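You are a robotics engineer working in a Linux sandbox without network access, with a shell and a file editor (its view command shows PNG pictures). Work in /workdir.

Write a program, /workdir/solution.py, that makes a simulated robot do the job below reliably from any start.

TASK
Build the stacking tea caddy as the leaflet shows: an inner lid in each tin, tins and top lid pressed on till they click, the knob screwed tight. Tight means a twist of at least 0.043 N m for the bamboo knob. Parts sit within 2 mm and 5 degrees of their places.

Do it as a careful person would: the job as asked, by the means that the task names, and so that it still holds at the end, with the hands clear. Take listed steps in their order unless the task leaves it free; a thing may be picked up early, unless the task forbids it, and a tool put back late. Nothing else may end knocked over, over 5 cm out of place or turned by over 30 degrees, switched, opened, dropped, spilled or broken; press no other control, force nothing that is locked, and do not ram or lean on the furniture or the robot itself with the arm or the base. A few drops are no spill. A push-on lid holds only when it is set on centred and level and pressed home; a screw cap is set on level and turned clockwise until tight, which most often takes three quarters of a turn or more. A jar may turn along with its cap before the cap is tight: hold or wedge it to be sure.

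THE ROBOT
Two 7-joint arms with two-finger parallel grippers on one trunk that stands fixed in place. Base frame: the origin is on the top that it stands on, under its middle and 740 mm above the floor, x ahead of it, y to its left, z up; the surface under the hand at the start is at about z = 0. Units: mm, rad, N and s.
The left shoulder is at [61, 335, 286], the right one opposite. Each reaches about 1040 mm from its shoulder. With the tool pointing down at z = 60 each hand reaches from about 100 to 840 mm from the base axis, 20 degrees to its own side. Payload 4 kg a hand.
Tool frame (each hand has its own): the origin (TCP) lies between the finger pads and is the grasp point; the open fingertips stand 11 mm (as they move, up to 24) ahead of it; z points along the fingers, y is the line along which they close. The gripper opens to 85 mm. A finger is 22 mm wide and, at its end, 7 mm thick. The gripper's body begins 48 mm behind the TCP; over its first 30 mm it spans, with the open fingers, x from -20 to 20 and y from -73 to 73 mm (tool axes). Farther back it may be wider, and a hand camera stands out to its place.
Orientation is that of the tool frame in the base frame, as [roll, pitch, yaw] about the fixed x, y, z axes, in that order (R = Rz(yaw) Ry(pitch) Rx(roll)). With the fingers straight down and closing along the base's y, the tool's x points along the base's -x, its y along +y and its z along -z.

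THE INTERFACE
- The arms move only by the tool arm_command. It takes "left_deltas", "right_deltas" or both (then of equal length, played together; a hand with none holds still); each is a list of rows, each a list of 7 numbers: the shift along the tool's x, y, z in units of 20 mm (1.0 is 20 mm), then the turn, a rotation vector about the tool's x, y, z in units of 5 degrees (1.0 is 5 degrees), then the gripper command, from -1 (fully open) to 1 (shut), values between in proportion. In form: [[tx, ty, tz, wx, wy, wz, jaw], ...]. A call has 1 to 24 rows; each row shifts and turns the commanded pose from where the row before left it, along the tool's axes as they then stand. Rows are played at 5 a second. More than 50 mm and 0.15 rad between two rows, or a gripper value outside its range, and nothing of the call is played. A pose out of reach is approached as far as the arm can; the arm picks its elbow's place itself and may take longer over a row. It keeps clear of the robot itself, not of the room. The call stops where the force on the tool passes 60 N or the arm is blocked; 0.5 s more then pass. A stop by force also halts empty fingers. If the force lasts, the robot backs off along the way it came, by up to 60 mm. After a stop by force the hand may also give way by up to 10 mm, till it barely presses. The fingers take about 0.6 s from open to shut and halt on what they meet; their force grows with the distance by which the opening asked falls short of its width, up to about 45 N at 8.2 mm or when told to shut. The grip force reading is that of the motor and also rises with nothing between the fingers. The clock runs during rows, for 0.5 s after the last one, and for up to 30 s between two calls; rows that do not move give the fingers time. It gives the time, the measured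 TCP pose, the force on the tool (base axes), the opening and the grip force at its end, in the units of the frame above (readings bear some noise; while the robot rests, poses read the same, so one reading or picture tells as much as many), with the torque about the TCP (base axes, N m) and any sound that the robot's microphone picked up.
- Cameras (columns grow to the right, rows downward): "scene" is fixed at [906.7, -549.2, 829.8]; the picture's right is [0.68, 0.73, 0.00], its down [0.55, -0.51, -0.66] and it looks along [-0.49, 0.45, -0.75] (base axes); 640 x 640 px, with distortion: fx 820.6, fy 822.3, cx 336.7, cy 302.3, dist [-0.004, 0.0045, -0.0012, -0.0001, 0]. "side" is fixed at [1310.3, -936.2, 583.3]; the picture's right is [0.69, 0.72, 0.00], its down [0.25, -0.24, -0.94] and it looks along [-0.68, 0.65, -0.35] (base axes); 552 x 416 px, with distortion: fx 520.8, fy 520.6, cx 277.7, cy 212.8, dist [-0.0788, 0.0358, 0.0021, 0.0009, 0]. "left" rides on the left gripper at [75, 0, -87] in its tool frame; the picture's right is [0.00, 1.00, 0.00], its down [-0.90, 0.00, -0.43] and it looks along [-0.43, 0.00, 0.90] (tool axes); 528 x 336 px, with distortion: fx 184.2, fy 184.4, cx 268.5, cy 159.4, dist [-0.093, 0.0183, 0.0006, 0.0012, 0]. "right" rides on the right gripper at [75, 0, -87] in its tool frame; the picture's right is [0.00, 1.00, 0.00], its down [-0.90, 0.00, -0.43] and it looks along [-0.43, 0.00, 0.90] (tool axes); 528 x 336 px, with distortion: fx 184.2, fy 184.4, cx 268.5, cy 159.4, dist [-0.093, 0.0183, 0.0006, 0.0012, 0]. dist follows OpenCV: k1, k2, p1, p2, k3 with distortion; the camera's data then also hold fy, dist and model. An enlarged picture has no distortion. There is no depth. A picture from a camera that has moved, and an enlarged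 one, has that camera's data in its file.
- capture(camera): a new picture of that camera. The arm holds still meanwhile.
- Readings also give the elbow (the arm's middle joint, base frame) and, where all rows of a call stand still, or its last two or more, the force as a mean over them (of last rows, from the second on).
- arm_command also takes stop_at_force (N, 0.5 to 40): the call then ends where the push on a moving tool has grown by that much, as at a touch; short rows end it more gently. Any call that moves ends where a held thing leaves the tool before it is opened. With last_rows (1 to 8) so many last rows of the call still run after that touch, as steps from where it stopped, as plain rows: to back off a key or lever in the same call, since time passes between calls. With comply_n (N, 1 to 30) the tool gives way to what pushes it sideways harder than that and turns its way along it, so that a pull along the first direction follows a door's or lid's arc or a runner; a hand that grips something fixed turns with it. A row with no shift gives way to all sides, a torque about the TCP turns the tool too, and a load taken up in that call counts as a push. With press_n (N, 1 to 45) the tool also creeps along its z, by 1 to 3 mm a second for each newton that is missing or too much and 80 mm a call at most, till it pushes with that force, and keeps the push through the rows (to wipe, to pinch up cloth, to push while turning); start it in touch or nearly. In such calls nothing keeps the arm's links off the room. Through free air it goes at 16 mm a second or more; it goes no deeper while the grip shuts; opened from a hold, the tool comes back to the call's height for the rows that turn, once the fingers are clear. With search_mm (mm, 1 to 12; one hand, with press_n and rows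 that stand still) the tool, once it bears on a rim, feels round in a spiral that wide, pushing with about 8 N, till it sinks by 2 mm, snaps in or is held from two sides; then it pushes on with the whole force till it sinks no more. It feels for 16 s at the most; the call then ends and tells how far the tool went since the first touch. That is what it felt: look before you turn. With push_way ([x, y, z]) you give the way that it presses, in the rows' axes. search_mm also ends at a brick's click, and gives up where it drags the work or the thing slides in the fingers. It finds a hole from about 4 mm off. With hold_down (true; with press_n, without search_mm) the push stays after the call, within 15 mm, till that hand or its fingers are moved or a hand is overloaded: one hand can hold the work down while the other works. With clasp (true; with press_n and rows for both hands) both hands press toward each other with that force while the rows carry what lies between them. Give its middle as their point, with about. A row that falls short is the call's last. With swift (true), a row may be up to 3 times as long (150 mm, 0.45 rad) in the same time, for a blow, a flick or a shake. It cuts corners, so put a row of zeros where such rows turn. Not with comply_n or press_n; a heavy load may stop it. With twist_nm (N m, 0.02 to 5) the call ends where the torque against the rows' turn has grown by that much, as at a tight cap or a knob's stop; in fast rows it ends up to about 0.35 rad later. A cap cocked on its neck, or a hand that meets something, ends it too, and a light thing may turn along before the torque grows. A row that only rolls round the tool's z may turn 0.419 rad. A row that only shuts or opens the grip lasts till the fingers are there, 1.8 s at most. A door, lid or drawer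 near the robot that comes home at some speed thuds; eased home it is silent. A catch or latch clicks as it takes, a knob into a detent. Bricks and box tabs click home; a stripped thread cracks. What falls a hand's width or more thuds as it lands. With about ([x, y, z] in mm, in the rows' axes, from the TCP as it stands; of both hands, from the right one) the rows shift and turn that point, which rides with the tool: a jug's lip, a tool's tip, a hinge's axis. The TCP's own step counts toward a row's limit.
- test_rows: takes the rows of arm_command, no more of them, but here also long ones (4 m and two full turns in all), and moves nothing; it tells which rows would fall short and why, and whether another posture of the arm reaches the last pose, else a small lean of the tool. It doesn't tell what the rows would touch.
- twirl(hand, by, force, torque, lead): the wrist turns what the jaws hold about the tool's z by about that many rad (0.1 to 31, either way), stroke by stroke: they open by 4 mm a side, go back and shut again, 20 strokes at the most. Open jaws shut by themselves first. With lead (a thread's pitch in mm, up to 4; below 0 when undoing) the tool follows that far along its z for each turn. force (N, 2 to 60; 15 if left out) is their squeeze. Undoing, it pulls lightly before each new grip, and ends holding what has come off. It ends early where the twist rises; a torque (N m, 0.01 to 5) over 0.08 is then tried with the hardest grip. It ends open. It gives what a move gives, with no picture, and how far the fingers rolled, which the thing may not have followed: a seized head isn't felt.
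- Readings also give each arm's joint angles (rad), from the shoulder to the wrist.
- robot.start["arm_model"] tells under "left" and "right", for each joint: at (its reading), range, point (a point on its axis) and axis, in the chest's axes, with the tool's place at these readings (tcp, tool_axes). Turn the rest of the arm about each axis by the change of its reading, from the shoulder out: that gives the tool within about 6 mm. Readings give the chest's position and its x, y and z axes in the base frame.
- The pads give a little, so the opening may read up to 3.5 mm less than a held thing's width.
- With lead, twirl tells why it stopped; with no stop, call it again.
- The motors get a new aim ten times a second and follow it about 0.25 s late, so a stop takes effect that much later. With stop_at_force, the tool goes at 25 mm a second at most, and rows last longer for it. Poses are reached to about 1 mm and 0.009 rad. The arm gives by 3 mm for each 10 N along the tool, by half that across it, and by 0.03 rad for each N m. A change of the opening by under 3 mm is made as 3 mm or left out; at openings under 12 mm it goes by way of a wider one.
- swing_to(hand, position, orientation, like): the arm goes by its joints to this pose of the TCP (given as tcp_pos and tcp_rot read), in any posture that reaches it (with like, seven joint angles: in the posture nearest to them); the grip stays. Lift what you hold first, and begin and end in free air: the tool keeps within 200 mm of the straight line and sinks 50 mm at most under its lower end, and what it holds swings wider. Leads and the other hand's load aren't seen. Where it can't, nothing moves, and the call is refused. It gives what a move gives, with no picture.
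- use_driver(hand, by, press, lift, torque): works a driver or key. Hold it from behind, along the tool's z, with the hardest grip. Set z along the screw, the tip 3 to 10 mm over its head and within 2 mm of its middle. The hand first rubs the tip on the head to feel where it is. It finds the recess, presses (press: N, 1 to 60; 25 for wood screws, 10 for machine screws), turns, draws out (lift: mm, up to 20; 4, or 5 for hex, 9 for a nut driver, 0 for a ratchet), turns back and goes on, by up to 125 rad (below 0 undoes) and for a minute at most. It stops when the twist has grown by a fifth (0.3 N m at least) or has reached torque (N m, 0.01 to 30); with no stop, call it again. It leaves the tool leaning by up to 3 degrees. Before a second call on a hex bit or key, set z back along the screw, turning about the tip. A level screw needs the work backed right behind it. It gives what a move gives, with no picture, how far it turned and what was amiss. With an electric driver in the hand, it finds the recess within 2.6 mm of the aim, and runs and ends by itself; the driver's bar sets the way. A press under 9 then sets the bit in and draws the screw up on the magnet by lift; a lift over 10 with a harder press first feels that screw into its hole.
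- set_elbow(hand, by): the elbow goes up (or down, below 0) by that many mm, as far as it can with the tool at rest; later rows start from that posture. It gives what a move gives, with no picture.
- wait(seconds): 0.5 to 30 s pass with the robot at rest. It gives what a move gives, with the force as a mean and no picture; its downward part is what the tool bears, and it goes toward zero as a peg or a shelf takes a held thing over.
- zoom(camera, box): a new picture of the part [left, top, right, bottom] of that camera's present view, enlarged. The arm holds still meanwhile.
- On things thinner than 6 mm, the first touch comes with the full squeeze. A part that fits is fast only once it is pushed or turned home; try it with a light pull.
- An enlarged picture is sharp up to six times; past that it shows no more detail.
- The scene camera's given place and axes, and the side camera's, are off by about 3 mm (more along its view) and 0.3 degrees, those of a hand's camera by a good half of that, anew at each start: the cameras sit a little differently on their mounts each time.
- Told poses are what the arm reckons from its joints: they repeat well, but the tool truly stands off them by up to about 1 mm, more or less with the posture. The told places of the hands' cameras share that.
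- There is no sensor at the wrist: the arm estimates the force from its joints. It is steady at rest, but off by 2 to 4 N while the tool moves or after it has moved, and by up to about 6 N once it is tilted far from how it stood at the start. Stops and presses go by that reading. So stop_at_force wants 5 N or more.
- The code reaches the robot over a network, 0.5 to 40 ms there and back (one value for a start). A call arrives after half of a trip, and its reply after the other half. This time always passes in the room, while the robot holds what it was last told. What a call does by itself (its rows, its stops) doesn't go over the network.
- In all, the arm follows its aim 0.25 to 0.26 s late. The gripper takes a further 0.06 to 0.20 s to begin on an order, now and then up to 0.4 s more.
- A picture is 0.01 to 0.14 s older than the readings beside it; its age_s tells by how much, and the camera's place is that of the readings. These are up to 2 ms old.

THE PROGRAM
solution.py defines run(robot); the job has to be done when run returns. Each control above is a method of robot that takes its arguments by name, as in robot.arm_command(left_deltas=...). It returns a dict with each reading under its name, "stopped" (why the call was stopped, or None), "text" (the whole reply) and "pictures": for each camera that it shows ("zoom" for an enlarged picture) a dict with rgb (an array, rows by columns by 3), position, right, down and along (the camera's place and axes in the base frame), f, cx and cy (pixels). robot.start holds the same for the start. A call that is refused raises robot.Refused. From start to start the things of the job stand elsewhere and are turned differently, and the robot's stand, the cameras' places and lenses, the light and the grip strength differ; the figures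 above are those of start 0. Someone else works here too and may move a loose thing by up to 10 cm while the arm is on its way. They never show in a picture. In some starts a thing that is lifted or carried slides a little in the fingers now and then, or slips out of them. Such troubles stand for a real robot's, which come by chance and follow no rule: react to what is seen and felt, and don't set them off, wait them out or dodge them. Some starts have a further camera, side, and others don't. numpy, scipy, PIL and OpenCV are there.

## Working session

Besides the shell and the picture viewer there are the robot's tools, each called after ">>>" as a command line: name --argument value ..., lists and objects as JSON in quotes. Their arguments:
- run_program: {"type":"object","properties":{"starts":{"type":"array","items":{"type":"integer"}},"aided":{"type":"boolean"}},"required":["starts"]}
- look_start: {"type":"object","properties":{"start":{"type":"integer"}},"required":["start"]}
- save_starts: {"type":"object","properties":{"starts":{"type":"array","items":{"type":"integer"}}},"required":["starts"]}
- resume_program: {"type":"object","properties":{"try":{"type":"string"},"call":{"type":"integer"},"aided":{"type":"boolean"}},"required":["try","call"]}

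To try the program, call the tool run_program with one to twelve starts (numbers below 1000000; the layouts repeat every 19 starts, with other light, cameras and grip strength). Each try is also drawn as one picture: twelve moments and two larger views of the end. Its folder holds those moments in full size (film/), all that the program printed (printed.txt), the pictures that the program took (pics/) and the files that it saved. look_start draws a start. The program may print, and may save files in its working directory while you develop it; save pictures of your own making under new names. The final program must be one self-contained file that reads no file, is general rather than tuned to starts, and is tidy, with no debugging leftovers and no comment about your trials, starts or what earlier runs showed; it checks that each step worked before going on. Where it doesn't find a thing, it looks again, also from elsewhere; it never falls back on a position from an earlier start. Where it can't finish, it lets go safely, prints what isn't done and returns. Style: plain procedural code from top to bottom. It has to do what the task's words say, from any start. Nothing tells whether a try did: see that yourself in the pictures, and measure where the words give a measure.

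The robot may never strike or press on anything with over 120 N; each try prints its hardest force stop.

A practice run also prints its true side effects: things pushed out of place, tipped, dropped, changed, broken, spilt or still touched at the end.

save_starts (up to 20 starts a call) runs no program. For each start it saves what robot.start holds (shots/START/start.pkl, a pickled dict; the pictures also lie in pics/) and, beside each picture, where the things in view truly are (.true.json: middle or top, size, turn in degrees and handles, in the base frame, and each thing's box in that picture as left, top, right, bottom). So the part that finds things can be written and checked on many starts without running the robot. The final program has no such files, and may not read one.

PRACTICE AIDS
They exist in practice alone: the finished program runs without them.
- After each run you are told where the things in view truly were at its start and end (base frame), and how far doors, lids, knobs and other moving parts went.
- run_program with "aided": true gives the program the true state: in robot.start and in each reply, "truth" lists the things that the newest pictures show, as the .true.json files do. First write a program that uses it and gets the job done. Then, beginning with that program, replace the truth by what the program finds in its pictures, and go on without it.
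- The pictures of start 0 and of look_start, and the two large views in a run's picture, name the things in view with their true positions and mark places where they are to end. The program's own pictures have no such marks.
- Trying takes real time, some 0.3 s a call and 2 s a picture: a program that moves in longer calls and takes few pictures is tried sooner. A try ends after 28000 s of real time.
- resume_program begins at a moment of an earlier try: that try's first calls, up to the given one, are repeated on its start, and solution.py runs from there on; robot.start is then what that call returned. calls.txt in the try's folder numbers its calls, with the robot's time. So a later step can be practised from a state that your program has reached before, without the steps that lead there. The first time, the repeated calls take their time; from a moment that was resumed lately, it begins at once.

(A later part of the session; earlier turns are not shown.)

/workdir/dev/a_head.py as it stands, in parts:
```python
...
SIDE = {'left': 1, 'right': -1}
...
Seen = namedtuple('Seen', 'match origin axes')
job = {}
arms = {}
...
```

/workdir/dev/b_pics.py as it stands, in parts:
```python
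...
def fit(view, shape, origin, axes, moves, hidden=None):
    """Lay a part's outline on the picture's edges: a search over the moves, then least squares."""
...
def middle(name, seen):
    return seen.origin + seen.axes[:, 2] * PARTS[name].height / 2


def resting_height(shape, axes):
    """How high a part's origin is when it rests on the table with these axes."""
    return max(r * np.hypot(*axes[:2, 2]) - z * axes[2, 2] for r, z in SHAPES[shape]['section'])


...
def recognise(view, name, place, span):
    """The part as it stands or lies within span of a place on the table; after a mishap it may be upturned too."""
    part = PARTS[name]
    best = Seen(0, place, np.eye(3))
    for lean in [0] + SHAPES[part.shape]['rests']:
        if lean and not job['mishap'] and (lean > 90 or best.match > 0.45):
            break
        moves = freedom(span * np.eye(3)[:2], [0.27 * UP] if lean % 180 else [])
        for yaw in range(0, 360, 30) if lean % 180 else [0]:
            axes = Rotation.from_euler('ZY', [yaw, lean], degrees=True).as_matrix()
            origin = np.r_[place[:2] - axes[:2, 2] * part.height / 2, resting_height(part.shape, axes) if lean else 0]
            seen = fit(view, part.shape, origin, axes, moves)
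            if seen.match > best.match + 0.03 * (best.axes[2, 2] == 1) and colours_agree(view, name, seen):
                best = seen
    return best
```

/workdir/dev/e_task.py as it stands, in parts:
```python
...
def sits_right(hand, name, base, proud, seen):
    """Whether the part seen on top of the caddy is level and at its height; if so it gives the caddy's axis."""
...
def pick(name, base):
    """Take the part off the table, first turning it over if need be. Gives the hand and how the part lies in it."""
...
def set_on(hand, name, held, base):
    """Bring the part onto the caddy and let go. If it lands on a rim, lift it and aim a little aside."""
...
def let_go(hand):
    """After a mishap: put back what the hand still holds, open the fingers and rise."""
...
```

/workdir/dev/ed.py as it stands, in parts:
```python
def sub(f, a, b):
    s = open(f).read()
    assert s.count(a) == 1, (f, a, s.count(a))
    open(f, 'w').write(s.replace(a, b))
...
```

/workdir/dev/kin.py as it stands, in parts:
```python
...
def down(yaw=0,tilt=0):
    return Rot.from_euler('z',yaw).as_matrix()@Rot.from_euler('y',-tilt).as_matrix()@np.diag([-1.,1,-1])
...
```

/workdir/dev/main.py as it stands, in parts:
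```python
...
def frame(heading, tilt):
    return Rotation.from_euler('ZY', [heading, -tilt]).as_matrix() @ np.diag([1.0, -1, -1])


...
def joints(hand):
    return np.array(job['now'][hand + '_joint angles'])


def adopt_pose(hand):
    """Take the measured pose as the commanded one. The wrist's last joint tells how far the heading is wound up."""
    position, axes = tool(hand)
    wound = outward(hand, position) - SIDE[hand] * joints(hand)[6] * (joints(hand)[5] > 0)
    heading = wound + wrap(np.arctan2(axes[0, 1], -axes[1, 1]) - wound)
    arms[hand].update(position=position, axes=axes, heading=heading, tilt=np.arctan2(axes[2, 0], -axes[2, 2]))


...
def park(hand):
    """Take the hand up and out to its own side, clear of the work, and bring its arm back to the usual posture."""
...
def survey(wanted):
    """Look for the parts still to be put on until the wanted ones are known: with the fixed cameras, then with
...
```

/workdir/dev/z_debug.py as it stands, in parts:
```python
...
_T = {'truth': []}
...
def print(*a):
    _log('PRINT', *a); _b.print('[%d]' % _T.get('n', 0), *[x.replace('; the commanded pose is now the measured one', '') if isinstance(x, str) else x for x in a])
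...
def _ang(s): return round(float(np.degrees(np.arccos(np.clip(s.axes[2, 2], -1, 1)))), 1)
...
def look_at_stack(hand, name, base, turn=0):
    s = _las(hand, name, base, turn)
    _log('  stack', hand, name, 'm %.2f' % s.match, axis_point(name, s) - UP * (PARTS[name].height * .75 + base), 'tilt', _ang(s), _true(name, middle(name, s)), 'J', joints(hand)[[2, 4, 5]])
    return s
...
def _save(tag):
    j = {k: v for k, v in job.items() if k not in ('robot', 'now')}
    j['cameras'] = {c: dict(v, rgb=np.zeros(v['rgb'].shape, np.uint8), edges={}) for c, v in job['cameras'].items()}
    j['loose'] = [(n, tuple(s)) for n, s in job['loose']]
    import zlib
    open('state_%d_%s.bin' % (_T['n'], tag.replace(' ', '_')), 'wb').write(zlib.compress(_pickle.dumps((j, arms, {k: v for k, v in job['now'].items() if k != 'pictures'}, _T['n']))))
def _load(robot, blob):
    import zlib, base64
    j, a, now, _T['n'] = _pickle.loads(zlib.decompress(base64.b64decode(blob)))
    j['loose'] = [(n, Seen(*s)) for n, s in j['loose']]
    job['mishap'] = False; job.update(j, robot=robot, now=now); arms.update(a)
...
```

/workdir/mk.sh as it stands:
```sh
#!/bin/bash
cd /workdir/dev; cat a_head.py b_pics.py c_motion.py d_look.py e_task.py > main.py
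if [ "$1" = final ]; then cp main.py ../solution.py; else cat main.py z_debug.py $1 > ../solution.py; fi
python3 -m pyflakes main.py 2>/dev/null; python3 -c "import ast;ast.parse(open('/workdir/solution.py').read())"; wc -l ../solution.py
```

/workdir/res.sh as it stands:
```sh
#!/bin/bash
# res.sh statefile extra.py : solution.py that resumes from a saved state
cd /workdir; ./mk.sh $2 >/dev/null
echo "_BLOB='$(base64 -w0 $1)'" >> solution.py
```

```bash
cd /workdir; head -c 29000 dev/e_task.py
```

```text
# ---------------------------------------------------------------- choosing a grasp

def hand_points(opening):
    """Points on the outside of a hand, in the tool's frame: those of its fingers, and those of its body, camera
    and wrist."""
    half, tip = opening / 2, fingertip(opening)
    boxes = [((-11, 11), (half, half + 8), (-10, tip)), ((-14, 14), (half, half + 28), (-35, -10)),
             ((-20, 20), (0, 74), (-90, -35)), ((-55, 105), (0, 25), (-120, -82)), ((-45, 90), (0, 45), (-170, -135)),
             ((-45, 45), (0, 45), (-250, -190)), ((-55, 55), (0, 55), (-350, -280))]
    points = [np.stack(np.meshgrid(*[np.linspace(*side, 3) for side in box]), -1).reshape(-1, 3) for box in boxes]
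    return [np.vstack([*group, np.vstack(group) * [1, -1, 1]]) for group in (points[:2], points[2:])]


def pose_cost(hand, pose, opening, posts):
    """How awkward a pose is: a turned or tilted wrist, a wrist low beside the work where other things may stand,
    and small gaps to the table, the robot and upright posts (x, y, radius, height)."""
    position, heading, tilt = pose
    fingers, body = (position + points @ frame(heading, tilt).T for points in hand_points(opening))
    points = np.vstack([fingers, body])
    posts = np.array(posts + [(0, 0, 70, 900), (60, 330, 55, 900), (60, -330, 55, 900)])
    aside = np.linalg.norm(points[:, None, :2] - posts[:, :2], axis=2) - posts[:, 2]
    gap = min(np.maximum(aside, points[:, 2:] - posts[:, 3]).min(), 3 * (body[:, 2].min() - 3))
    wrist = position - 309 * frame(heading, tilt)[:, 2]
    astray = max(0, min(abs(wrist[1]) - 130, wrist[0] - 200, 290 - wrist[2]))
    return (4 * abs(heading - outward(hand, position)) + 30 * abs(tilt) + 0.4 * astray
            + 6 * max(0, 8 - gap) + 0.7 * max(0, 25 - gap))


def posts_except(seen):
    """The loose parts other than this one, as posts."""
    return [(*middle(name, other)[:2], PARTS[name].radius, PARTS[name].height)
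            for name, other in job['loose'] if other is not seen]


def upright_pose(held, origin, heading):
    """The pose of the hand that stands the held part upright on the origin."""
    return carrying(held.origin, origin, heading, np.arctan2(held.axes[0, 2], -held.axes[2, 2]))


def placing_heading(hand, name, held, base):
    """The best heading at which to set the held part on the caddy, with its cost."""
    origin = np.r_[job['axis'][hand][:2], base]
    choices = [(np.inf, None)]
    for turn in np.radians([0, 30, -30, 60, -60, 90, -90]):
        position, heading, tilt = pose = upright_pose(held, origin, outward(hand, origin) + turn)
        if all(reaches(hand, position + rise * UP, heading, tilt) for rise in (0, 60)):
            choices.append((pose_cost(hand, pose, GRIPS[PARTS[name].shape].opening, posts_except(None)), heading))
    return min(choices, key=lambda choice: choice[0])


def grip_for(name, seen):
    """An upturned inner lid is taken by its rim."""
    return GRIPS['rim' if name == 'inner lid' and seen.axes[2, 2] < 0 else PARTS[name].shape]


def grasp_pose(name, seen, heading, tilt):
    """The pose of the hand round the part, and the part's pose in the tool's frame."""
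    how, axes = grip_for(name, seen), frame(heading, tilt)
    position = seen.origin + seen.axes[:, 2] * how.level - axes[:, 2] * how.depth
    lowest = position[2] - fingertip(how.width) * np.cos(tilt) - 11 * abs(np.sin(tilt))
    position = position + UP * max(0, how.floor - lowest)
    return (position, heading, tilt), relative(seen, position, axes)


def obstacles(hand, seen):
    """Everything on the table but the part seen, as posts."""
    return posts_except(seen) + [(*job['axis'][hand][:2], 29, job['height']), (*job['axis'][hand][:2], 62, 22)]


def grasps(name, seen, hands):
    """The grasps within reach as (cost, hand, pose, held), the cheapest first. The fingers close across the axis."""
    axis, choices = seen.axes[:, 2], []
    for hand in hands:
        bearing = outward(hand, seen.origin)
        turns = np.radians(np.arange(-120, 121, 15))
        if abs(axis[2]) < 0.97:
            turns = wrap(np.arctan2(axis[1], axis[0]) - bearing + np.array([0, np.pi]))
        for tilt in np.radians([0, 10, 17, 24, 31, 38, -15, -25] + [45, 55] * bool(axis[2] < 0.97)):
            for turn in turns:
                pose, held = grasp_pose(name, seen, bearing + turn, tilt)
                if all(reaches(hand, pose[0] + rise * UP, *pose[1:]) for rise in (0, 110)):
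                    cost = pose_cost(hand, pose, grip_for(name, seen).opening, obstacles(hand, seen))
                    choices.append((cost + 6 * arms[hand]['parked'], hand, pose, held))
    return sorted(choices, key=lambda choice: choice[0])


def free_spot(hand, seen, tilt):
    """The best pose at that tilt in which to put the part down with room around it, and its cost."""
    posts, choices = obstacles(hand, seen), [(np.inf, None)]
    for x, y in product(range(200, 701, 50), range(-100, 101, 40)):
        room = min(np.hypot(x - post[0], y - post[1]) - post[2] for post in posts)
        for turn in np.radians([0, 40, -40, 80, -80] if room > 50 else []):
            pose = np.array([x, y, 32.0]), outward(hand, (x, y)) + turn, tilt
            if all(reaches(hand, pose[0] + rise * UP, *pose[1:]) for rise in (0, 110)):
                choices.append((pose_cost(hand, pose, 73, posts) + 0.3 * max(0, 110 - room), pose))
    return min(choices, key=lambda choice: choice[0])


def choose_grasp(name, seen, base, hands):
    """The hand, its pose round the part, and None if it can then set the part on the caddy. If no grasp allows
    that, the last is the pose in which to put the part down again, as near to upright as the hand can turn it."""
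    options = grasps(name, seen, hands)
    direct = [option for option in options if option[3].axes[2, 2] < -0.2 and seen.axes[2, 2] > -0.5][:12]
    choices = [(cost + placing_heading(hand, name, held, base)[0], hand, pose, None)
               for cost, hand, pose, held in direct]
    if seen.axes[2, 2] < 0.7 and all(choice[0] > 90 for choice in choices):
        for hand, tilt in product(hands, np.radians([-30, -15, 0, 30, 45, 55, 62])):
            spot_cost, rest = free_spot(hand, seen, tilt)
            choices += [(cost + spot_cost + 100 * np.arccos(frame(0, tilt)[2] @ held.axes[:, 2]), hand, pose, rest)
                        for cost, side, pose, held in options if side == hand]
    cost, *choice = min(choices, key=lambda choice: choice[0], default=[np.inf])
    if cost > (200 if seen.axes[2, 2] > 0.7 else 400):
        raise Trouble(f'no hand can get at the {name}')
    return choice


# ---------------------------------------------------------------- stacking

def sits_right(hand, name, base, proud, seen):
    """Whether the part seen on top of the caddy is level and at its height; if so it gives the caddy's axis."""
    point = axis_point(name, seen)
    rise = point[2] - PARTS[name].height * 0.75 - base
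    if seen.match < GOOD_MATCH or seen.axes[2, 2] < np.cos(0.06) or not -4 < rise < proud + 4:
        return False
    job['axis'][hand] = (point - depth_error(hand, point, UP, 0 if proud else rise)) * [1, 1, 0]
    return True


def check_stack(hand):
    """Look at the part that was put on last, and so measure the caddy's axis for this hand."""
    name, base, proud = job['last']
    looks = (look_at_stack(hand, name, base + proud / 2, turn) for turn in (0, 0.6, -0.6))
    if not any(sits_right(hand, name, base, proud, seen) for seen in looks):
        raise Trouble(f'the {name} is no longer in its place')


def approach(name, base):
    """Bring the better hand over the part and measure it there; follow the part if it has been moved."""
    for _ in range(5):
        seen = find(name)
        hand, (position, heading, tilt), _ = choose_grasp(name, seen, base, SIDE)
        if arms[hand]['parked']:
            check_stack(hand)
        arms[hand]['opening'] = grip_for(name, seen).opening
        travel(hand, position + 75 * UP - 15 * frame(heading, tilt)[:, 2], heading, tilt)
        centre = middle(name, seen)
        forget(seen)
        close = recognise(zoom(hand, centre, PARTS[name].radius * 1.3 + 32), name, centre, 16)
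        if close.match > GOOD_MATCH:
            job['loose'].insert(0, (name, close))
            if np.linalg.norm(middle(name, close) - centre) < 25:
                return hand, close
        else:
            others = len(job['loose'])
            spot(hand, capture(hand), name, 1, near=centre)
            job['loose'] = job['loose'][others:] + job['loose'][:others]
    raise Trouble(f'the {name} could not be found from close by')


def take(hand, name, seen, heading, tilt):
    """Come down on the part and close the fingers. Gives how the part should lie in them."""
    how = grip_for(name, seen)
    position = grasp_pose(name, seen, heading, tilt)[0][0]
    arms[hand]['opening'] = how.opening
    travel(hand, position + 45 * (seen.axes[:, 2] if seen.axes[2, 2] > 0.7 else UP), heading, tilt)
    if feel(hand, position, step=8) and tool(hand)[0][2] > position[2] + 2:
        raise Trouble(f'the fingers met something on their way to the {name}')
    grip(hand, 0)
    if abs(width(hand) - how.width) > 4:
        raise Trouble(f'the fingers did not close on the {name}')
    held = relative(seen, *tool(hand))
    return held._replace(origin=held.origin * [1, 0, 1])


def put_down(hand, name, held, position, heading, tilt):
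    """Lower the held part until it touches the table, let it settle out of the fingers, and note where it is."""
    axes = frame(heading, tilt)
    origin = position + axes @ held.origin
    position = position + UP * (resting_height(PARTS[name].shape, axes @ held.axes) - origin[2])
    travel(hand, position + 30 * UP, heading, tilt, hanging=50)
    feel(hand, position - 2 * UP)
    grip(hand, min(85, width(hand) + 22))
    arms[hand]['taken from'] = None
    move(hand, arms[hand]['position'] + 70 * UP)
    job['loose'].insert(0, (name, Seen(0, origin * [1, 1, 0], np.eye(3))))


def pick(name, base):
    """Take the part off the table, first turning it over if need be. Gives the hand and how the part lies in it."""
    for _ in range(4):
        hand, seen = approach(name, base)
        _, pose, rest = choose_grasp(name, seen, base, [hand])
        forget(seen)
        held = take(hand, name, seen, *pose[1:])
        arms[hand]['taken from'] = pose
        if not rest:
            return hand, held
        put_down(hand, name, held, *rest)
    raise Trouble(f'the {name} does not come upright')


def retake(hand, name, seen):
    """Take up a part that leans on the caddy. Its high side comes up first: pulled straight, it would jam."""
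    low_side, lean = np.arctan2(seen.axes[1, 2], seen.axes[0, 2]), np.arccos(min(1, seen.axes[2, 2]))
    bearing = outward(hand, seen.origin)
    heading = bearing + wrap(2 * (low_side - bearing)) / 2
    way = -np.sign(np.cos(heading - low_side))
    held = take(hand, name, seen, heading, way * lean)
    edge = seen.origin + circle(np.cos(lean), -np.sin(lean), [low_side])[0] * PARTS[name].radius
    point = (edge - arms[hand]['position']) @ arms[hand]['axes']
    follow(hand, [carrying(point, edge + rise * UP, heading, way * (lean + 0.2)) for rise in (0, 25)], 4, 0.04)
    return held


def line_up(hand, name, held, base):
    """Hover with the part upright over the caddy, going by the camera. Gives how the part lies in the fingers."""
    hover = np.r_[job['axis'][hand][:2], job['height'] + 35]
    heading = placing_heading(hand, name, held, base)[1]
    for _ in range(3):
        travel(hand, *upright_pose(held, hover, heading), hanging=np.linalg.norm(held.origin))
        held = look_in_hand(hand, name, held)
        if abs(upright_pose(held, hover, heading)[2] - arms[hand]['tilt']) < 0.035:
            break
    return held


def lower_level(hand, held, seat):
    """Lower a part straight onto its seat until it rests. True if it came all the way down."""
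    goal = seat + 8 * UP - tool(hand)[1] @ (held.origin + 8 * held.axes[:, 2])
    settle(hand, goal + 12 * UP)
    feel(hand, goal - 5 * UP)
    return tool(hand)[0][2] < goal[2] + 2.5


def lower_edge_first(hand, held, seat):
    """Dip one edge of an inner lid into the tin, slide it against the wall, and lay the lid level. True if it came
    all the way down; if not, it is taken out the way it went in, since a straight pull could jam it."""
    goal, heading, tilt = upright_pose(held, seat, arms[hand]['heading'])
    lean, radius = 0.25 if tilt < 0.1 else -0.25, 24.4
    low_side = circle(-np.sign(lean), 0, [heading])[0]
    edge = held.origin + radius * low_side @ frame(heading, tilt)

    def pose(beyond, rise, leaning):
        return carrying(edge, seat + (radius + beyond) * low_side + rise * UP, heading, tilt + leaning)

    follow(hand, [pose(-4, 25, lean)])
    settle(hand, pose(-4, 12, lean)[0])
    follow(hand, [pose(-4, 2, lean), pose(3.5, 2, lean), pose(3.5, 2, 0), pose(0, -0.5, 0)], 1.5, 0.035,
           stop_at_force=7)
    if tool(hand)[0][2] < goal[2] + 1.8 and abs(arms[hand]['tilt'] - tilt) < 0.04:
        return True
    follow(hand, [pose(0, 3, lean), pose(-2, 15, lean)], 3, 0.04)
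    return False


def set_on(hand, name, held, base):
    """Bring the part onto the caddy and let go. If it lands on a rim, lift it and aim a little aside."""
    how = GRIPS[PARTS[name].shape]
    lower = lower_edge_first if name == 'inner lid' else lower_level
    for aside in [np.zeros(3), *circle(1.1, 0, np.radians([0, 180, 60, 240, 120, 300])),
                  *circle(2.2, 0, np.radians(np.arange(0, 360, 40)))]:
        held = line_up(hand, name, held, base)
        if lower(hand, held, job['axis'][hand] + UP * (base + how.proud) + aside):
            grip(hand, how.opening)
            arms[hand]['taken from'] = None
            return
    raise Trouble(f'the {name} does not go on')


def press_home(hand, name, base, clicks):
    """Press on the part with the fingertips until that many joints have clicked, or it is felt to be down."""
    opening, level = GRIPS[PARTS[name].shape].press
    for turn in (0, 1.2, -1.2, 0.6):
        if job['clicks'] >= clicks:
            return
        follow(hand, [(arms[hand]['position'], outward(hand, job['axis'][hand]) + turn, 0)])
        if touch_top(hand, opening, base + level) < HOME and turn:
            job['clicks'] = clicks
        press(hand, clicks)
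    if job['clicks'] < clicks:
        raise Trouble(f'the {name} does not click home')


def let_go(hand):
    """After a mishap: put back what the hand still holds, open the fingers and rise."""
    arm = arms[hand]
    if arm['parked']:
        return
    taken_from, arm['taken from'] = arm['taken from'], None
    if taken_from and width(hand) > 6:
        travel(hand, taken_from[0] + 30 * UP, *taken_from[1:], hanging=50)
        feel(hand, taken_from[0] - 2 * UP)
    if arm['opening'] < width(hand) + 1:
        grip(hand, min(85, width(hand) + 13))
    move(hand, arm['position'] + 50 * UP)


def add_part(name, base, clicks):
    """One step of the leaflet. After each try the caddy is looked at; a leaning or lost part is taken again."""
    how = GRIPS[PARTS[name].shape]
    leaning, job['mishap'] = None, False
    for _ in range(8):
        try:
            hand, held = (hand, retake(hand, name, leaning)) if leaning else pick(name, base)
            set_on(hand, name, held, base)
        except Trouble as trouble:
            print(f'{name}: {trouble}')
            hand = min(SIDE, key=lambda side: arms[side]['parked'])
            let_go(hand)
        seen = look_at_stack(hand, name, base + how.proud)
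        leaning = seen if seen.match > SURE_MATCH else None
        if leaning and sits_right(hand, name, base, how.proud, seen):
            break
        job['mishap'] = True
        if not leaning:
            check_stack(hand)
    else:
        raise Trouble(f'the {name} could not be put on')
    job['to fetch'].remove(name)
    job['height'] = max(job['height'], base + how.proud + PARTS[name].height)
    job['last'] = (name, base, how.proud)
    if how.press:
        press_home(hand, name, base, clicks)
        job['last'] = (name, base, 0)
        check_stack(hand)
    if abs(joints(hand)[4]) > 1:
        park(hand)


# ---------------------------------------------------------------- screwing

def holding_pose(hand, base):
    """A grip on the top lid from the hand's own side, with the camera below, that leaves room above the knob."""
    tilt = np.radians(-62)
    for heading in SIDE[hand] * np.radians([90, 75, 60, 45]):
        fingers = frame(heading, tilt)[:, 2]
        position = job['axis'][hand] + UP * (base + 15.5) - 12 * fingers
        if np.linalg.norm(position - 309 * fingers - shoulder(hand)) > 320:
            break
    return position, heading, tilt


def turn_knob(turner, heading, base):
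    """Turn the knob clockwise in short strokes, until both wrists feel the twist with which the fingers slip."""
    how, holder = GRIPS['knob'], OTHER[turner]

    def twist():
        return (job['now'][turner + '_wrist_torque'][2] - job['now'][holder + '_wrist_torque'][2]) / 2

    check_stack(turner)
    position = job['axis'][turner] + UP * (base + 13 + fingertip(how.width))
    arms[turner]['opening'] = how.width + 12
    follow(turner, [(arms[turner]['position'], heading + 0.35, 0)])
    if feel(turner, position + 13 * UP, step=8):
        raise Trouble('the turning hand met something')
    settle(turner, position)
    twists = [0] * 9
    for stroke in range(90):
        grip(turner, how.width - (4.5 if stroke < 62 else 9))
        if abs(width(turner) - how.width) > 3.5:
            raise Trouble('the fingers did not close on the knob')
        follow(turner, [(position - 2 * UP, heading - 0.25 - 0.05 * (2 * stroke % 5), 0)], turn=0.14, loaded=True)
        loaded = twist()
        grip(turner, how.width + 9)
        twists = twists[1:] + [loaded - twist()]
        if min(np.median(twists), twists[-1]) > TIGHT:
            return
        follow(turner, [(position, heading + 0.35, 0)], turn=0.14, loaded=True)
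    raise Trouble('the knob did not come tight')


def screw_knob(lid_base, knob_base):
    """One hand holds the top lid while the other turns the knob; both let go whatever happens. Gives the holder."""
    holder = 'left' if job['axis']['left'][1] > 0 else 'right'
    turner = OTHER[holder]
    check_stack(holder)
    position, heading, tilt = holding_pose(holder, lid_base)
    back = -55 * frame(heading, tilt)[:, 2]
    arms[holder]['opening'] = 85
    follow(holder, [(position + 2 * back + 55 * UP, heading, tilt), (position + back, heading, tilt)])
    try:
        if feel(holder, position, step=8):
            raise Trouble('the holding hand met something')
        grip(holder, 0)
        if abs(width(holder) - GRIPS['top'].width) > 4:
            raise Trouble('the fingers did not close on the top lid')
        arms[turner]['parked'] = False
        follow(turner, [gate(turner)])
        turn_knob(turner, heading, knob_base)
    finally:
        with suppress(Trouble):
            let_go(turner)
            park(turner)
        grip(holder, 85)
        follow(holder, [(position + back, heading, tilt), (position + 2 * back + 55 * UP, heading, tilt),
                        (position + 2 * back + 85 * UP, heading, 0)])
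    return holder


def tighten(lid_base, knob_base, clicks):
    """Screw the knob on, then feel that it is down on the lid, and press shut any joint that has popped open."""
    for _ in range(3):
        try:
            hand = screw_knob(lid_base, knob_base)
        except Trouble as trouble:
            print(f'knob: {trouble}')
            for hand in SIDE:
                park(hand)
            continue
        check_stack(hand)
        press_home(hand, 'top lid', lid_base, clicks)
        if touch_top(hand, 14, knob_base + PARTS['knob'].height) < 2:
            return
    raise Trouble('the knob could not be screwed tight')


# ---------------------------------------------------------------- the job

def prepare(robot):
    """Clear the view, find the parts, and calibrate both hand cameras on the foot."""
    job.update(robot=robot, now=robot.start, clicks=0, mishap=False, loose=[], axis={}, grey={}, cameras={},
               height=PARTS['foot'].height, last=('foot', 0, 0))
    job['to fetch'] = ['foot'] + [name for name, _ in STEPS]
    for hand in SIDE:
        arms[hand] = {'opening': 85, 'parked': False, 'mount error': np.zeros(3), 'taken from': None}
        adopt_pose(hand)
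    for camera, picture in robot.start['pictures'].items():
        view = job['cameras'][camera] = as_view(picture, camera)
        if camera in arms:
            position, axes = tool(camera)
            view.update({key: view[key] @ axes for key in ('right', 'down', 'along')})
            view['position'] = (view['position'] - position) @ axes
    survey(job['to fetch'])
    foot = find('foot')
    forget(foot)
    job['to fetch'].remove('foot')
    job['axis'] = {hand: foot.origin for hand in SIDE}
    for hand in SIDE:
        calibrate(hand)


def run(robot):
    to_do = [f'put on the {name}' for name, _ in STEPS] + ['screw the knob tight']
    try:
        prepare(robot)
        clicks = 0
        for name, base in STEPS:
            clicks += GRIPS[PARTS[name].shape].press is not None
            add_part(name, base, clicks)
            to_do.pop(0)
        tighten(STEPS[-2][1], STEPS[-1][1], clicks)
        print('The caddy is built.')
    except Trouble as trouble:
        print(f'Stopped: {trouble}. Not done: {", ".join(to_do)}.')
        for hand in SIDE:
            with suppress(Trouble):
                let_go(hand)
    for hand in SIDE:
        with suppress(Trouble):
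            park(hand)
```

```bash
cd /workdir; tail -c +29001 dev/e_task.py
```

```text
(no output)
```

```bash
cd /workdir; cat dev/ed.py; cat dev/t11.py; ls dev; cat dev/x10.py; ls runs/053_start18 runs/057_start16; tail -40 runs/053_start18/log.txt
```

```text
def sub(f, a, b):
    s = open(f).read()
    assert s.count(a) == 1, (f, a, s.count(a))
    open(f, 'w').write(s.replace(a, b))
def swap(f, start, end, new):
    s = open(f).read()
    i = s.index(start); j = s.index(end, i + 1) if end else len(s)
    open(f, 'w').write(s[:i] + new + s[j:])
import sys, time; sys.path.insert(0, '/workdir/dev')
import main as m, numpy as np, json, cv2
np.set_printoptions(precision=1, suppress=True)
def load(p, grey=None, steep=False):
    d = json.load(open(p + '.json')); v = {k: np.array(x, float) if isinstance(x, list) else x for k, x in d.items()}
    v['rgb'] = cv2.imread(p + '.png')[:, :, ::-1].copy(); v.update(edges={}, steep=steep)
    v['grey'] = m.table_colour(v) if grey is None else grey
    return v
m.job['mishap'] = True
R = '/workdir/runs/057_start16/pics/'
wide = load(R + '177_scene')
for name in ('inner lid', 'top lid', 'knob', 'red tin'):
    t = time.time()
    g = [m.recognise(wide, name, p, m.PARTS[name].radius + 6) for p in m.patches(wide, name)]
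    print(name, len(g), '%.1fs' % (time.time() - t), [(round(float(s.match), 2), m.middle(name, s).round(), int(np.degrees(np.arccos(s.axes[2, 2])))) for s in sorted(g, key=lambda s: -s.match)[:7]])
for f, name, c, st in [(R + '178_zoom', 'inner lid', (690, 194), 0), (R + '179_zoom', 'top lid', (586, -140), 0), (R + '184_zoom', 'inner lid', (695, 201), 1), (R + '190_zoom', 'top lid', (590, -133), 1), ('/workdir/runs/056_start16/pics/230_zoom', 'knob', (118, -145), 1)]:
    v = load(f, steep=bool(st)); v['grey'] = np.median(v['rgb'].reshape(-1, 3), 0) + 1
    s = m.recognise(v, name, np.r_[c, 0.], 16)
    print(name, round(s.match, 2), m.middle(name, s), int(np.degrees(np.arccos(s.axes[2, 2]))), s.axes[:, 2].round(2))
a_head.py
b_pics.py
c_motion.py
d_look.py
dbg.py
det.py
e1.py
e10.py
e11.py
e12.py
e2.py
e3.py
e4.py
e5.py
e6.py
e7.py
e8.py
e9.py
e_task.py
ed.py
geo.py
kin.py
lib0.py
lib1.py
lib2.py
main.py
mont.py
mount.npy
pj.py
t1.py
t11.py
t2.py
t3.py
t4.py
t5.py
t6.py
t7.py
t8.py
t9.py
vd.py
vis.py
x1.py
x10.py
x2.py
x3.py
x4.py
x5.py
x6.py
x7.py
x8.py
x9.py
z_debug.py
def topple(name, target):
    hand, seen = approach(name, 22)
    best = None
    for cost, h, pose, held in grasps(name, seen, [hand]):
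        for t2 in np.radians([45, 55, 65, 75, 85]):
            lean = np.degrees(np.arccos(np.clip(frame(0, t2)[2] @ held.axes[:, 2], -1, 1)))
            c = cost + 5 * abs(lean - target)
            if best is None or c < best[0]: best = (c, pose, t2, lean)
    _, pose, t2, lean = best
    rest = free_spot(hand, seen, min(t2, 1.08))[1]
    forget(seen)
    held = take(hand, name, seen, *pose[1:])
    xy, b = rest[0][:2], rest[1]
    z = 40 if t2 < 1.2 else 65
    travel(hand, np.r_[xy, 150], b, t2)
    feel(hand, np.r_[xy, z])
    grip(hand, 85)
    move(hand, arms[hand]['position'] + 100 * UP)
    follow(hand, [(arms[hand]['position'], b, 0)])
    v = capture(hand)
    odd = [(t['name'], t['centre'], t['tilt']) for t in _T['truth'] if t['tilt'] > 1 and t['name'] != 'leaflet']
    print(name, 'lean', int(lean), xy, odd)
    L = [t for t in _T['truth'] if _nm(t['name']) == name and t['tilt'] > 1]
    c = np.array(L[0]['centre'][:2]) if L else xy
    if name != 'inner lid': job['loose'].append((name, Seen(0, np.r_[c, 0], np.eye(3))))
    SP[name + str(len(SP) if name == 'inner lid' else '')] = np.r_[c, 15]
    if abs(joints(hand)[4]) > 1: park(hand)
SP = {}
def run(robot):
    _load(robot, _BLOB)
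    job['now'] = robot.start
    for h in SIDE: adopt_pose(h)
    arms['right']['parked'] = False; arms['left']['parked'] = True; arms['right']['opening'] = 85
    SP.update(inner=np.array([695, 201, 10.]), top=np.array([587, -123, 16.]), knob=np.array([640, 0, 12.]))
    job['loose'] = [l for l in job['loose'] if 'tin' in l[0] or l[0] == 'inner lid' and l[1].origin[0] < 500]
    job['loose'] += [('top lid', Seen(0, c * [1, 1, 0], np.eye(3))) for c in SP.values()]
    topple('red tin', 90)
    topple('red tin', 180)
    for h in SIDE: park(h)
    capture('scene')
    print(SP, [(t['name'], t['centre'], t['tilt']) for t in _T['truth']])
    _save('toppled')
    for c in SP.values():
        zoom('scene', c, 60)
    for c in SP.values():
        h = 'right' if c[1] < 50 else 'left'
        travel(h, np.r_[c[:2], 125], outward(h, c), 0.2)
        zoom(h, c, 65)
    park(h)
runs/053_start18:
calls.txt
film
film.png
log.txt
pics
printed.txt
solution.py
state_44_green_tin22.bin

runs/057_start16:
calls.txt
film
film.png
log.txt
pics
printed.txt
solution.py
state_75_toppled.bin
[33 52]   swing left [-1.204, 0.026, -0.445, 1.567, 0.009, 1.552, -0.003]
[37 61] capture right
[39 65]   stack right foot m 0.47 [471.  -50.3   1.3] tilt 0.8 err [ 0.9 -0.2 -2.2] tilt 0 J [-0.3  0.3  0.8]
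[42 71]   stack right foot m 0.40 [467.  -47.1   5.7] tilt 1.2 err [-3.1  2.7  2.2] tilt 0 J [-1.   0.9  1.1]
[44 75]   stack right foot m 0.50 [470.  -49.2   1.1] tilt 0.9 err [-0.1  0.7 -2.4] tilt 0 J [-0.7  0.6  1. ]
[44 75] CAL right [468.8 -49.4   0. ] [-2.   0.4  2.7]
[46 78]   see green tin m 0.56 [ 669.8 -208.9   28.5] tilt 0.0 err [-1.2  0.1 -0.5] tilt 0
[46 78] GRASP green tin right [ 669.8 -208.9   42. ] turn 0 tilt 0
[50 86]   !! stopped in row 7 (right hand): the held thing left the tool; the commanded pose is now the measured one
[50 86] PRINT green tin: stopped in row 7 (right hand): the held thing left the tool; the commanded pose is now the measured one
[55 92]   ODD [('green stacking tin', 29, 90)]
[55 92]   stack right green tin m 0.19 [467.9 -53.   -9.4] tilt 6.3 err [-216.6  116.6   14.2] tilt 90 J [-0.7  0.6  1.1]
[57 94]   stack right foot m 0.49 [468.4 -50.8  -1.6] tilt 0.8 err [-1.7 -0.8 -5.1] tilt 0 J [-0.7  0.6  0.9]
[60 101] capture scene
[61 101] capture side
[62 101]   see green tin m 0.55 [ 680.7 -170.8   28.5] tilt 90.0 err [-2.3 -0.8 -0.5] tilt 90
[62 101] PRINT green tin: no hand can get at the green tin
[65 113]   stack left green tin m 0.13 [463.2 -46.6 -11.6] tilt 2.7 err [-219.6  124.    11.9] tilt 90 J [-0.9  0.7  1.2]
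[67 114]   stack left foot m 0.46 [469.8 -50.7   0. ] tilt 0.8 err [-0.3 -0.7 -3.5] tilt 0 J [-0.8  0.7  1.1]
[67 114] PRINT green tin: no hand can get at the green tin
[71 118]   stack left green tin m 0.12 [466.7 -47.8  -7.4] tilt 3.5 err [-216.7  123.    16.1] tilt 90 J [-0.9  0.7  1.2]
[73 120]   stack left foot m 0.46 [469.6 -50.7  -0. ] tilt 0.8 err [-0.4 -0.6 -3.5] tilt 0 J [-0.8  0.7  1.1]
[73 120] PRINT green tin: no hand can get at the green tin
[77 124]   stack left green tin m 0.13 [468.4 -48.4  -9.3] tilt 5.6 err [-215.8  122.3   14.3] tilt 90 J [-0.9  0.7  1.2]
[79 125]   stack left foot m 0.46 [469.7 -50.8  -0.2] tilt 1.0 err [-0.4 -0.7 -3.7] tilt 0 J [-0.8  0.7  1.1]
[79 125] PRINT green tin: no hand can get at the green tin
[83 129]   stack left green tin m 0.12 [462.2 -47.  -13.4] tilt 4.2 err [-219.9  123.5   10.1] tilt 90 J [-0.9  0.7  1.2]
[85 131]   stack left foot m 0.46 [469.8 -50.8  -0. ] tilt 1.0 err [-0.3 -0.7 -3.5] tilt 0 J [-0.8  0.7  1.1]
[85 131] PRINT green tin: no hand can get at the green tin
[89 134]   stack left green tin m 0.13 [463.1 -47.5 -11.7] tilt 3.1 err [-219.3  123.    11.8] tilt 90 J [-0.9  0.7  1.2]
[91 136]   stack left foot m 0.47 [470.  -50.7  -0.1] tilt 0.8 err [-0.1 -0.6 -3.6] tilt 0 J [-0.8  0.7  1.1]
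[91 136] PRINT green tin: no hand can get at the green tin
[95 140]   stack left green tin m 0.12 [464.3 -46.8 -11.2] tilt 2.7 err [-218.7  123.9   12.3] tilt 90 J [-0.9  0.7  1.2]
[97 142]   stack left foot m 0.48 [469.8 -50.7  -0.1] tilt 0.7 err [-0.3 -0.7 -3.6] tilt 0 J [-0.8  0.7  1.1]
[97 142] PRINT green tin: no hand can get at the green tin
[101 145]   stack left green tin m 0.12 [464.  -46.7 -11.4] tilt 2.6 err [-219.   124.    12.1] tilt 90 J [-0.9  0.7  1.2]
[103 147]   stack left foot m 0.47 [469.9 -50.5  -0.1] tilt 0.7 err [-0.2 -0.4 -3.6] tilt 0 J [-0.8  0.7  1.1]
[103 147] PRINT Stopped: the green tin could not be put on. Not done: put on the green tin, put on the inner lid, put on the red tin, put on the inner lid, put on the blue tin, put on the inner lid, put on the top lid, put on the knob, screw the knob tight.
[107 156] END twists 0 clicks 0 cpu 15
[107 156] PRINT strokes 0 odd [('green stacking tin', 29, 90)] 3
```

```bash
cd /workdir/dev; python3 - <<'E'
from ed import *
sub('e_task.py', "100 * np.arccos(frame(0, tilt)[2] @ held.axes[:, 2]), hand, pose, rest)", "100 * lean_of(frame(0, tilt) @ held.axes), hand, pose, rest)")
sub('e_task.py', "np.arctan2(seen.axes[1, 2], seen.axes[0, 2]), np.arccos(min(1, seen.axes[2, 2]))", "np.arctan2(seen.axes[1, 2], seen.axes[0, 2]), lean_of(seen.axes)")
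sub('e_task.py', "seen.axes[2, 2] < np.cos(0.06)", "lean_of(seen.axes) > 0.06")
sub('b_pics.py', "def resting_height(", "def lean_of(axes):\n    return np.arctan2(np.hypot(*axes[:2, 2]), axes[2, 2])\n\n\ndef resting_height(")
sub('b_pics.py', """            seen = fit(view, part.shape, origin, axes, moves)
            if seen.match > best""", """            seen = fit(view, part.shape, origin, axes, moves)
            seen = seen._replace(match=seen.match - 0.15 * (lean > 90))
            if seen.match > best""")
sub('b_pics.py', '''    """The part as it stands or lies within span of a place on the table; after a mishap it may be upturned too."""''', '''    """The part as it stands or lies within span of a place on the table. After a mishap it may be upturned too;
    undersides are much alike, so their match is marked down."""''')
sub('e_task.py', """    job['loose'].insert(0, (name, Seen(0, origin * [1, 1, 0], np.eye(3))))
""", """    job['loose'].insert(0, (name, Seen(0, origin * [1, 1, 0], np.eye(3))))
    if abs(joints(hand)[4]) > 1:
        park(hand)
""")
E
cat > x11.py <<'E'
def run(robot):
    _load(robot, _BLOB)
    job['now'] = robot.start; _T['n'] = 62
    for h in SIDE: adopt_pose(h); arms[h].update(parked=True, opening=85)
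    job['loose'] = [l for l in job['loose'] if l[0] != 'green tin']
    job['mishap'] = True
    hand, held = pick('green tin', 22)
    set_on(hand, 'green tin', held, 22)
    s = look_at_stack(hand, 'green tin', 24)
    print(sits_right(hand, 'green tin', 22, 2, s))
    park(hand)
E
cd ..; ./res.sh runs/053_start18/state_44_green_tin22.bin x11.py; sed -n 55,66p runs/053_start18/calls.txt | cut -c1-150
```

```text
55 91.9 s zoom
56 93.7 s arm_command
57 93.8 s zoom
58 97.0 s arm_command
59 100.9 s arm_command
60 100.9 s capture
61 102.2 s capture
62 104.7 s zoom
63 109.7 s arm_command
64 112.6 s arm_command
65 112.6 s zoom
66 114.4 s arm_command
```

>>> resume_program --try "runs/053_start18" --call 62 --aided true

```text
start 18: the program ran to its end; ended at 173 s after 33 calls; force stops 0; side effects: none; picture: runs/058_start18/film.png
truly, at the start (base frame, mm): inner lid middle [302.0, -45.0, 8.0], turned -173.0 degrees; inner lid middle [221.0, 40.0, 8.0], turned -142.0 degrees; inner lid middle [674.0, -47.0, 8.0], turned -156.0 degrees; green stacking tin middle [671.0, -209.0, 29.0], turned -175.0 degrees; red stacking tin middle [441.0, 109.0, 29.0], turned -77.0 degrees; blue stacking tin middle [257.0, 135.0, 29.0], turned 106.0 degrees; top lid middle [615.0, 138.0, 17.0], turned 135.0 degrees; bamboo knob middle [725.0, 38.0, 13.0], turned -26.0 degrees; leaflet middle [446.0, 313.0, 133.0], turned 0.0 degrees; bamboo caddy foot middle [470.0, -50.0, 19.0], turned 0.0 degrees
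truly, at the end (base frame, mm): inner lid middle [302.0, -45.0, 8.0], turned -173.0 degrees; inner lid middle [221.0, 40.0, 8.0], turned -142.0 degrees; inner lid middle [674.0, -47.0, 8.0], turned -156.0 degrees; green stacking tin middle [471.0, -49.0, 52.0], turned -117.0 degrees; red stacking tin middle [441.0, 109.0, 29.0], turned -77.0 degrees; blue stacking tin middle [257.0, 135.0, 29.0], turned 106.0 degrees; top lid middle [615.0, 138.0, 17.0], turned 135.0 degrees; bamboo knob middle [725.0, 38.0, 13.0], turned -26.0 degrees; leaflet middle [446.0, 313.0, 133.0], turned 0.0 degrees
[93] True
```

```bash
cd /workdir; cat runs/058_start18/log.txt; ls runs/058_start18/pics | head -30
```

```text
[63 105] capture scene
[63 105]   ODD [('green stacking tin', 29, 90)]
[64 105]   see green tin m 0.12 [503.1 481.6  28.4] tilt 90.0 err [-179.9  651.6   -0.6] tilt 90
[65 105] capture side
[66 105]   see green tin m 0.55 [ 680.5 -170.8   28.4] tilt 90.0 err [-2.5 -0.8 -0.6] tilt 90
[69 120]   stack right foot m 0.49 [468.6 -50.9  -1.7] tilt 1.1 err [-1.5 -1.  -5.2] tilt 0 J [-0.7  0.6  0.9]
[71 123]   see green tin m 0.47 [ 682.5 -170.6   28.4] tilt 90.0 err [-0.5 -0.6 -0.6] tilt 90
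[71 123] GRASP green tin right [ 689.4 -167.8   34.4] turn 8 tilt 0 REST [300.  60.  32.] turn 80 tilt 62
[77 141]   feel False [1.5 1.  1.3] F [-2.   1.2  4.9]
[81 148]   ODD []
[81 148]   see green tin m 0.55 [316.3  47.7  28.5] tilt 0.0 err [-0.7 -1.3 -0.5] tilt 0
[81 148] GRASP green tin right [316.3  47.7  42. ] turn 30 tilt 0 
[86 158]   held green tin m 0.55 moved [0.9 0.3 0. ] pitch -0.2 w 56.3 err [-0.  -0.8  0.1] tilt 0
[90 163]   feel True [0.6 0.9 4.4] F [-1.7  0.9  0.4]
[93 166]   stack right green tin m 0.61 [468.8 -50.2  -2.5] tilt 0.4 err [-2.2 -1.2 -2. ] tilt 0 J [-0.7  0.5  1. ]
[93 166] PRINT True
080_zoom.json
080_zoom.png
081_scene.json
081_scene.png
082_zoom.json
082_zoom.png
083_side.json
083_side.png
084_zoom.json
084_zoom.png
089_zoom.json
089_zoom.png
091_zoom.json
091_zoom.png
104_zoom.json
104_zoom.png
110_zoom.json
110_zoom.png
118_zoom.json
118_zoom.png
```

View /workdir/runs/058_start18/film.png

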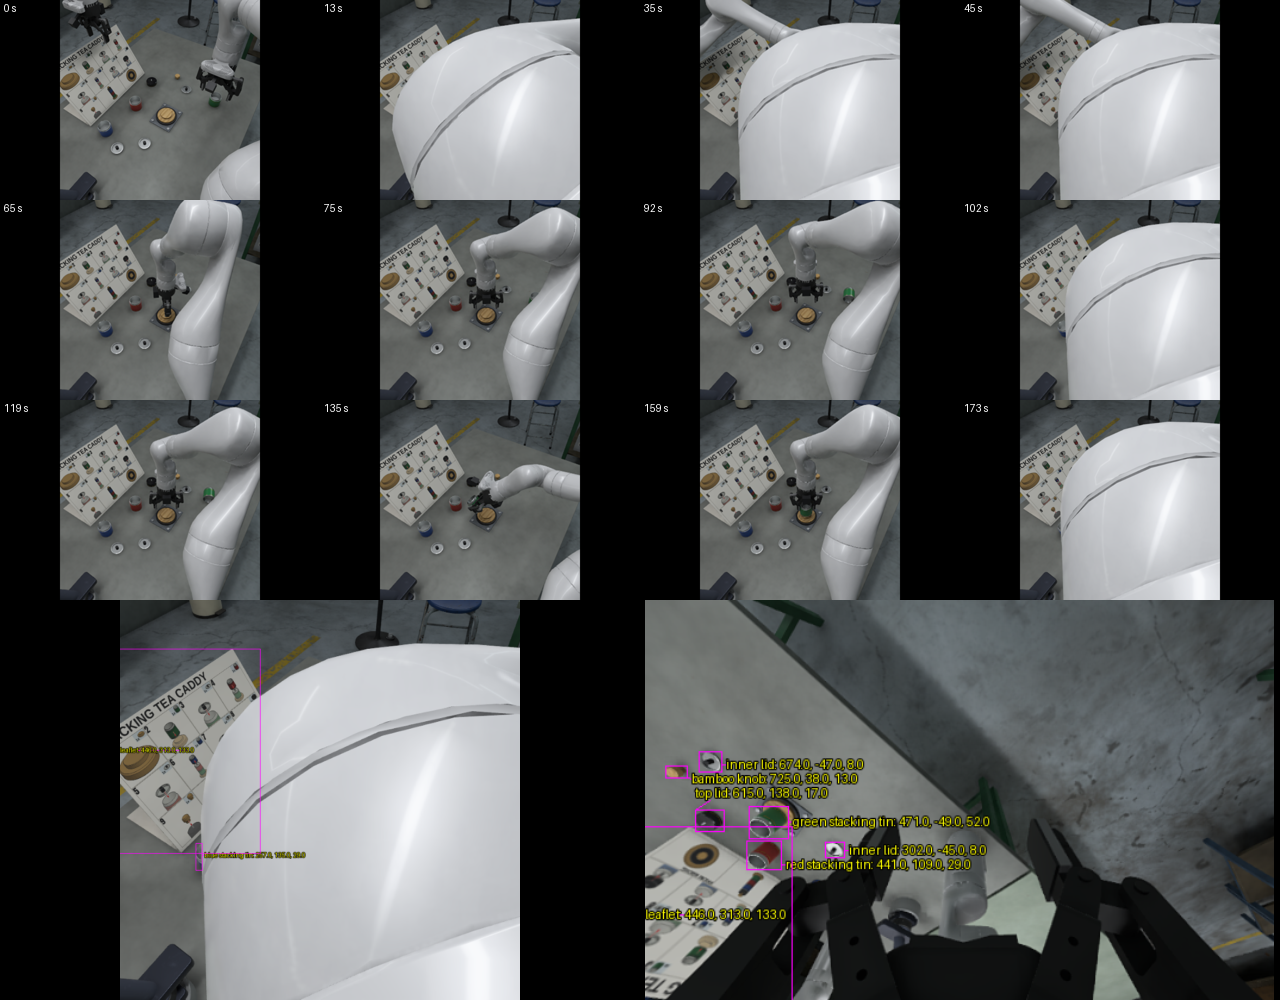

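```bash
cd /workdir; tail -30 runs/057_start16/calls.txt | cut -c1-100; cat runs/057_start16/printed.txt; cat runs/057_start16/log.txt | tail -20
```

```text
131 305.8 s arm_command
132 306.7 s arm_command
133 312.0 s arm_command
134 313.5 s arm_command
135 314.4 s arm_command
136 315.9 s arm_command
137 319.2 s arm_command
138 319.2 s capture
139 324.5 s arm_command
140 328.4 s arm_command
141 328.4 s capture
142 328.5 s zoom
143 328.5 s zoom
144 328.5 s zoom
145 328.5 s zoom
146 332.2 s arm_command
147 335.7 s arm_command
148 335.8 s zoom
149 339.3 s arm_command
150 343.2 s arm_command
151 347.1 s arm_command
152 351.2 s arm_command
153 351.2 s zoom
154 353.5 s arm_command
155 353.5 s zoom
156 358.0 s arm_command
157 358.0 s zoom
158 362.5 s arm_command
159 366.6 s arm_command
160 368.8 s swing_to
[55] red tin lean 90 [ 200. -100.] [('inner lid', [695.0, 201.0, 8.0], 180), ('top lid', [590.0, -133.0, 16.0], 158), ('bamboo knob', [719.0, -60.0, 13.0], 180)]
[72] red tin lean 110 [ 200. -100.] [('inner lid', [695.0, 201.0, 8.0], 180), ('top lid', [590.0, -133.0, 16.0], 158), ('bamboo knob', [719.0, -60.0, 13.0], 180)]
[75] {'inner': array([695., 201.,  10.]), 'top': array([ 587., -123.,   16.]), 'knob': array([640.,   0.,  12.]), 'red tin': array([ 200., -100.,   15.])} [('inner lid', [413.0, -79.0, 8.0], 0), ('inner lid', [695.0, 201.0, 8.0], 180), ('inner lid', [407.0, 210.0, 8.0], 0), ('green stacking tin', [196.0, 213.0, 29.0], 0), ('red stacking tin', [109.0, -148.0, 29.0], 0), ('blue stacking tin', [773.0, 109.0, 29.0], 0), ('top lid', [590.0, -133.0, 16.0], 158), ('bamboo knob', [719.0, -60.0, 13.0], 180)]
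[38 248]   swing right [-0.194, -0.01, 0.572, 1.599, 0.005, 1.546, 0.005]
[42 257]   ODD [('inner lid', 8, 180), ('top lid', 16, 158), ('bamboo knob', 13, 180)]
[42 257]   stack left foot m 0.46 [430.4  50.3  -0.2] tilt 1.2 err [ 0.3  0.4 -3.7] tilt 0 J [-0.2  0.1  0.8]
[44 260]   see red tin m 0.64 [590.2 161.7  28.5] tilt 0.0 err [-0.8 -0.3 -0.5] tilt 0
[51 281]   feel False [ 0.7  1.3 -0.2] F [-2.2  4.1  2. ]
[55 286] capture left
[55 286] PRINT red tin lean 90 [ 200. -100.] [('inner lid', [695.0, 201.0, 8.0], 180), ('top lid', [590.0, -133.0, 16.0], 158), ('bamboo knob', [719.0, -60.0, 13.0], 180)]
[57 290]   see red tin m 0.00 [196.4 -93.1  28.5] tilt 90.0 err [76.4 42.9 -0.5] tilt 0
[58 290] capture left
[59 290]   see red tin m 0.48 [ 121.  -136.6   28.5] tilt 0.0 err [ 1.  -0.6 -0.5] tilt 0
[61 293]   see red tin m 0.54 [ 120.2 -136.5   28.5] tilt 0.0 err [ 0.2 -0.5 -0.5] tilt 0
[68 314]   feel False [-0.9 -0.7  0.6] F [-3.6  4.2  0.8]
[72 319] capture left
[72 319] PRINT red tin lean 110 [ 200. -100.] [('inner lid', [695.0, 201.0, 8.0], 180), ('top lid', [590.0, -133.0, 16.0], 158), ('bamboo knob', [719.0, -60.0, 13.0], 180)]
[75 328] capture scene
[75 328] PRINT {'inner': array([695., 201.,  10.]), 'top': array([ 587., -123.,   16.]), 'knob': array([640.,   0.,  12.]), 'red tin': array([ 200., -100.,   15.])} [('inner lid', [413.0, -79.0, 8.0], 0), ('inner lid', [695.0, 201.0, 8.0], 180), ('inner lid', [407.0, 210.0, 8.0], 0), ('green stacking tin', [196.0, 213.0, 29.0], 0), ('red stacking tin', [109.0, -148.0, 29.0], 0), ('blue stacking tin', [773.0, 109.0, 29.0], 0), ('top lid', [590.0, -133.0, 16.0], 158), ('bamboo knob', [719.0, -60.0, 13.0], 180)]
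[93 367]   swing right [-0.188, -0.005, 0.586, 1.597, 0.0, 1.553, 0.012]
```

```bash
cd /workdir/dev; cat > x12.py <<'E'
def run(robot):
    _load(robot, _BLOB)
    job['now'] = robot.start; _T['n'] = 160
    for h in SIDE: adopt_pose(h); arms[h].update(parked=True, opening=85)
    job['loose'] = []
    job['mishap'] = True
    t = _time.process_time()
    survey(job['to fetch'])
    print('cpu', _time.process_time() - t, [(n, round(s.match, 2), middle(n, s), _ang(s)) for n, s in job['loose']])
    job['loose'].sort(key=lambda l: l[1].axes[2, 2])
    _save('surveyed')
    for name in ('top lid', 'inner lid', 'knob'):
        try:
            hand, held = pick(name, 22)
            print(name, 'picked')
            let_go(hand)
            c = arms[hand]['position']
            job['loose'].append((name, Seen(0, c * [1, 1, 0], np.eye(3))))
        except Trouble as e:
            print(name, e)
            for h in SIDE: let_go(h)
        _save('after' + name)
    for h in SIDE: park(h)
E
cd ..; ./res.sh runs/057_start16/state_75_toppled.bin x12.py
```

```text
(no output)
```

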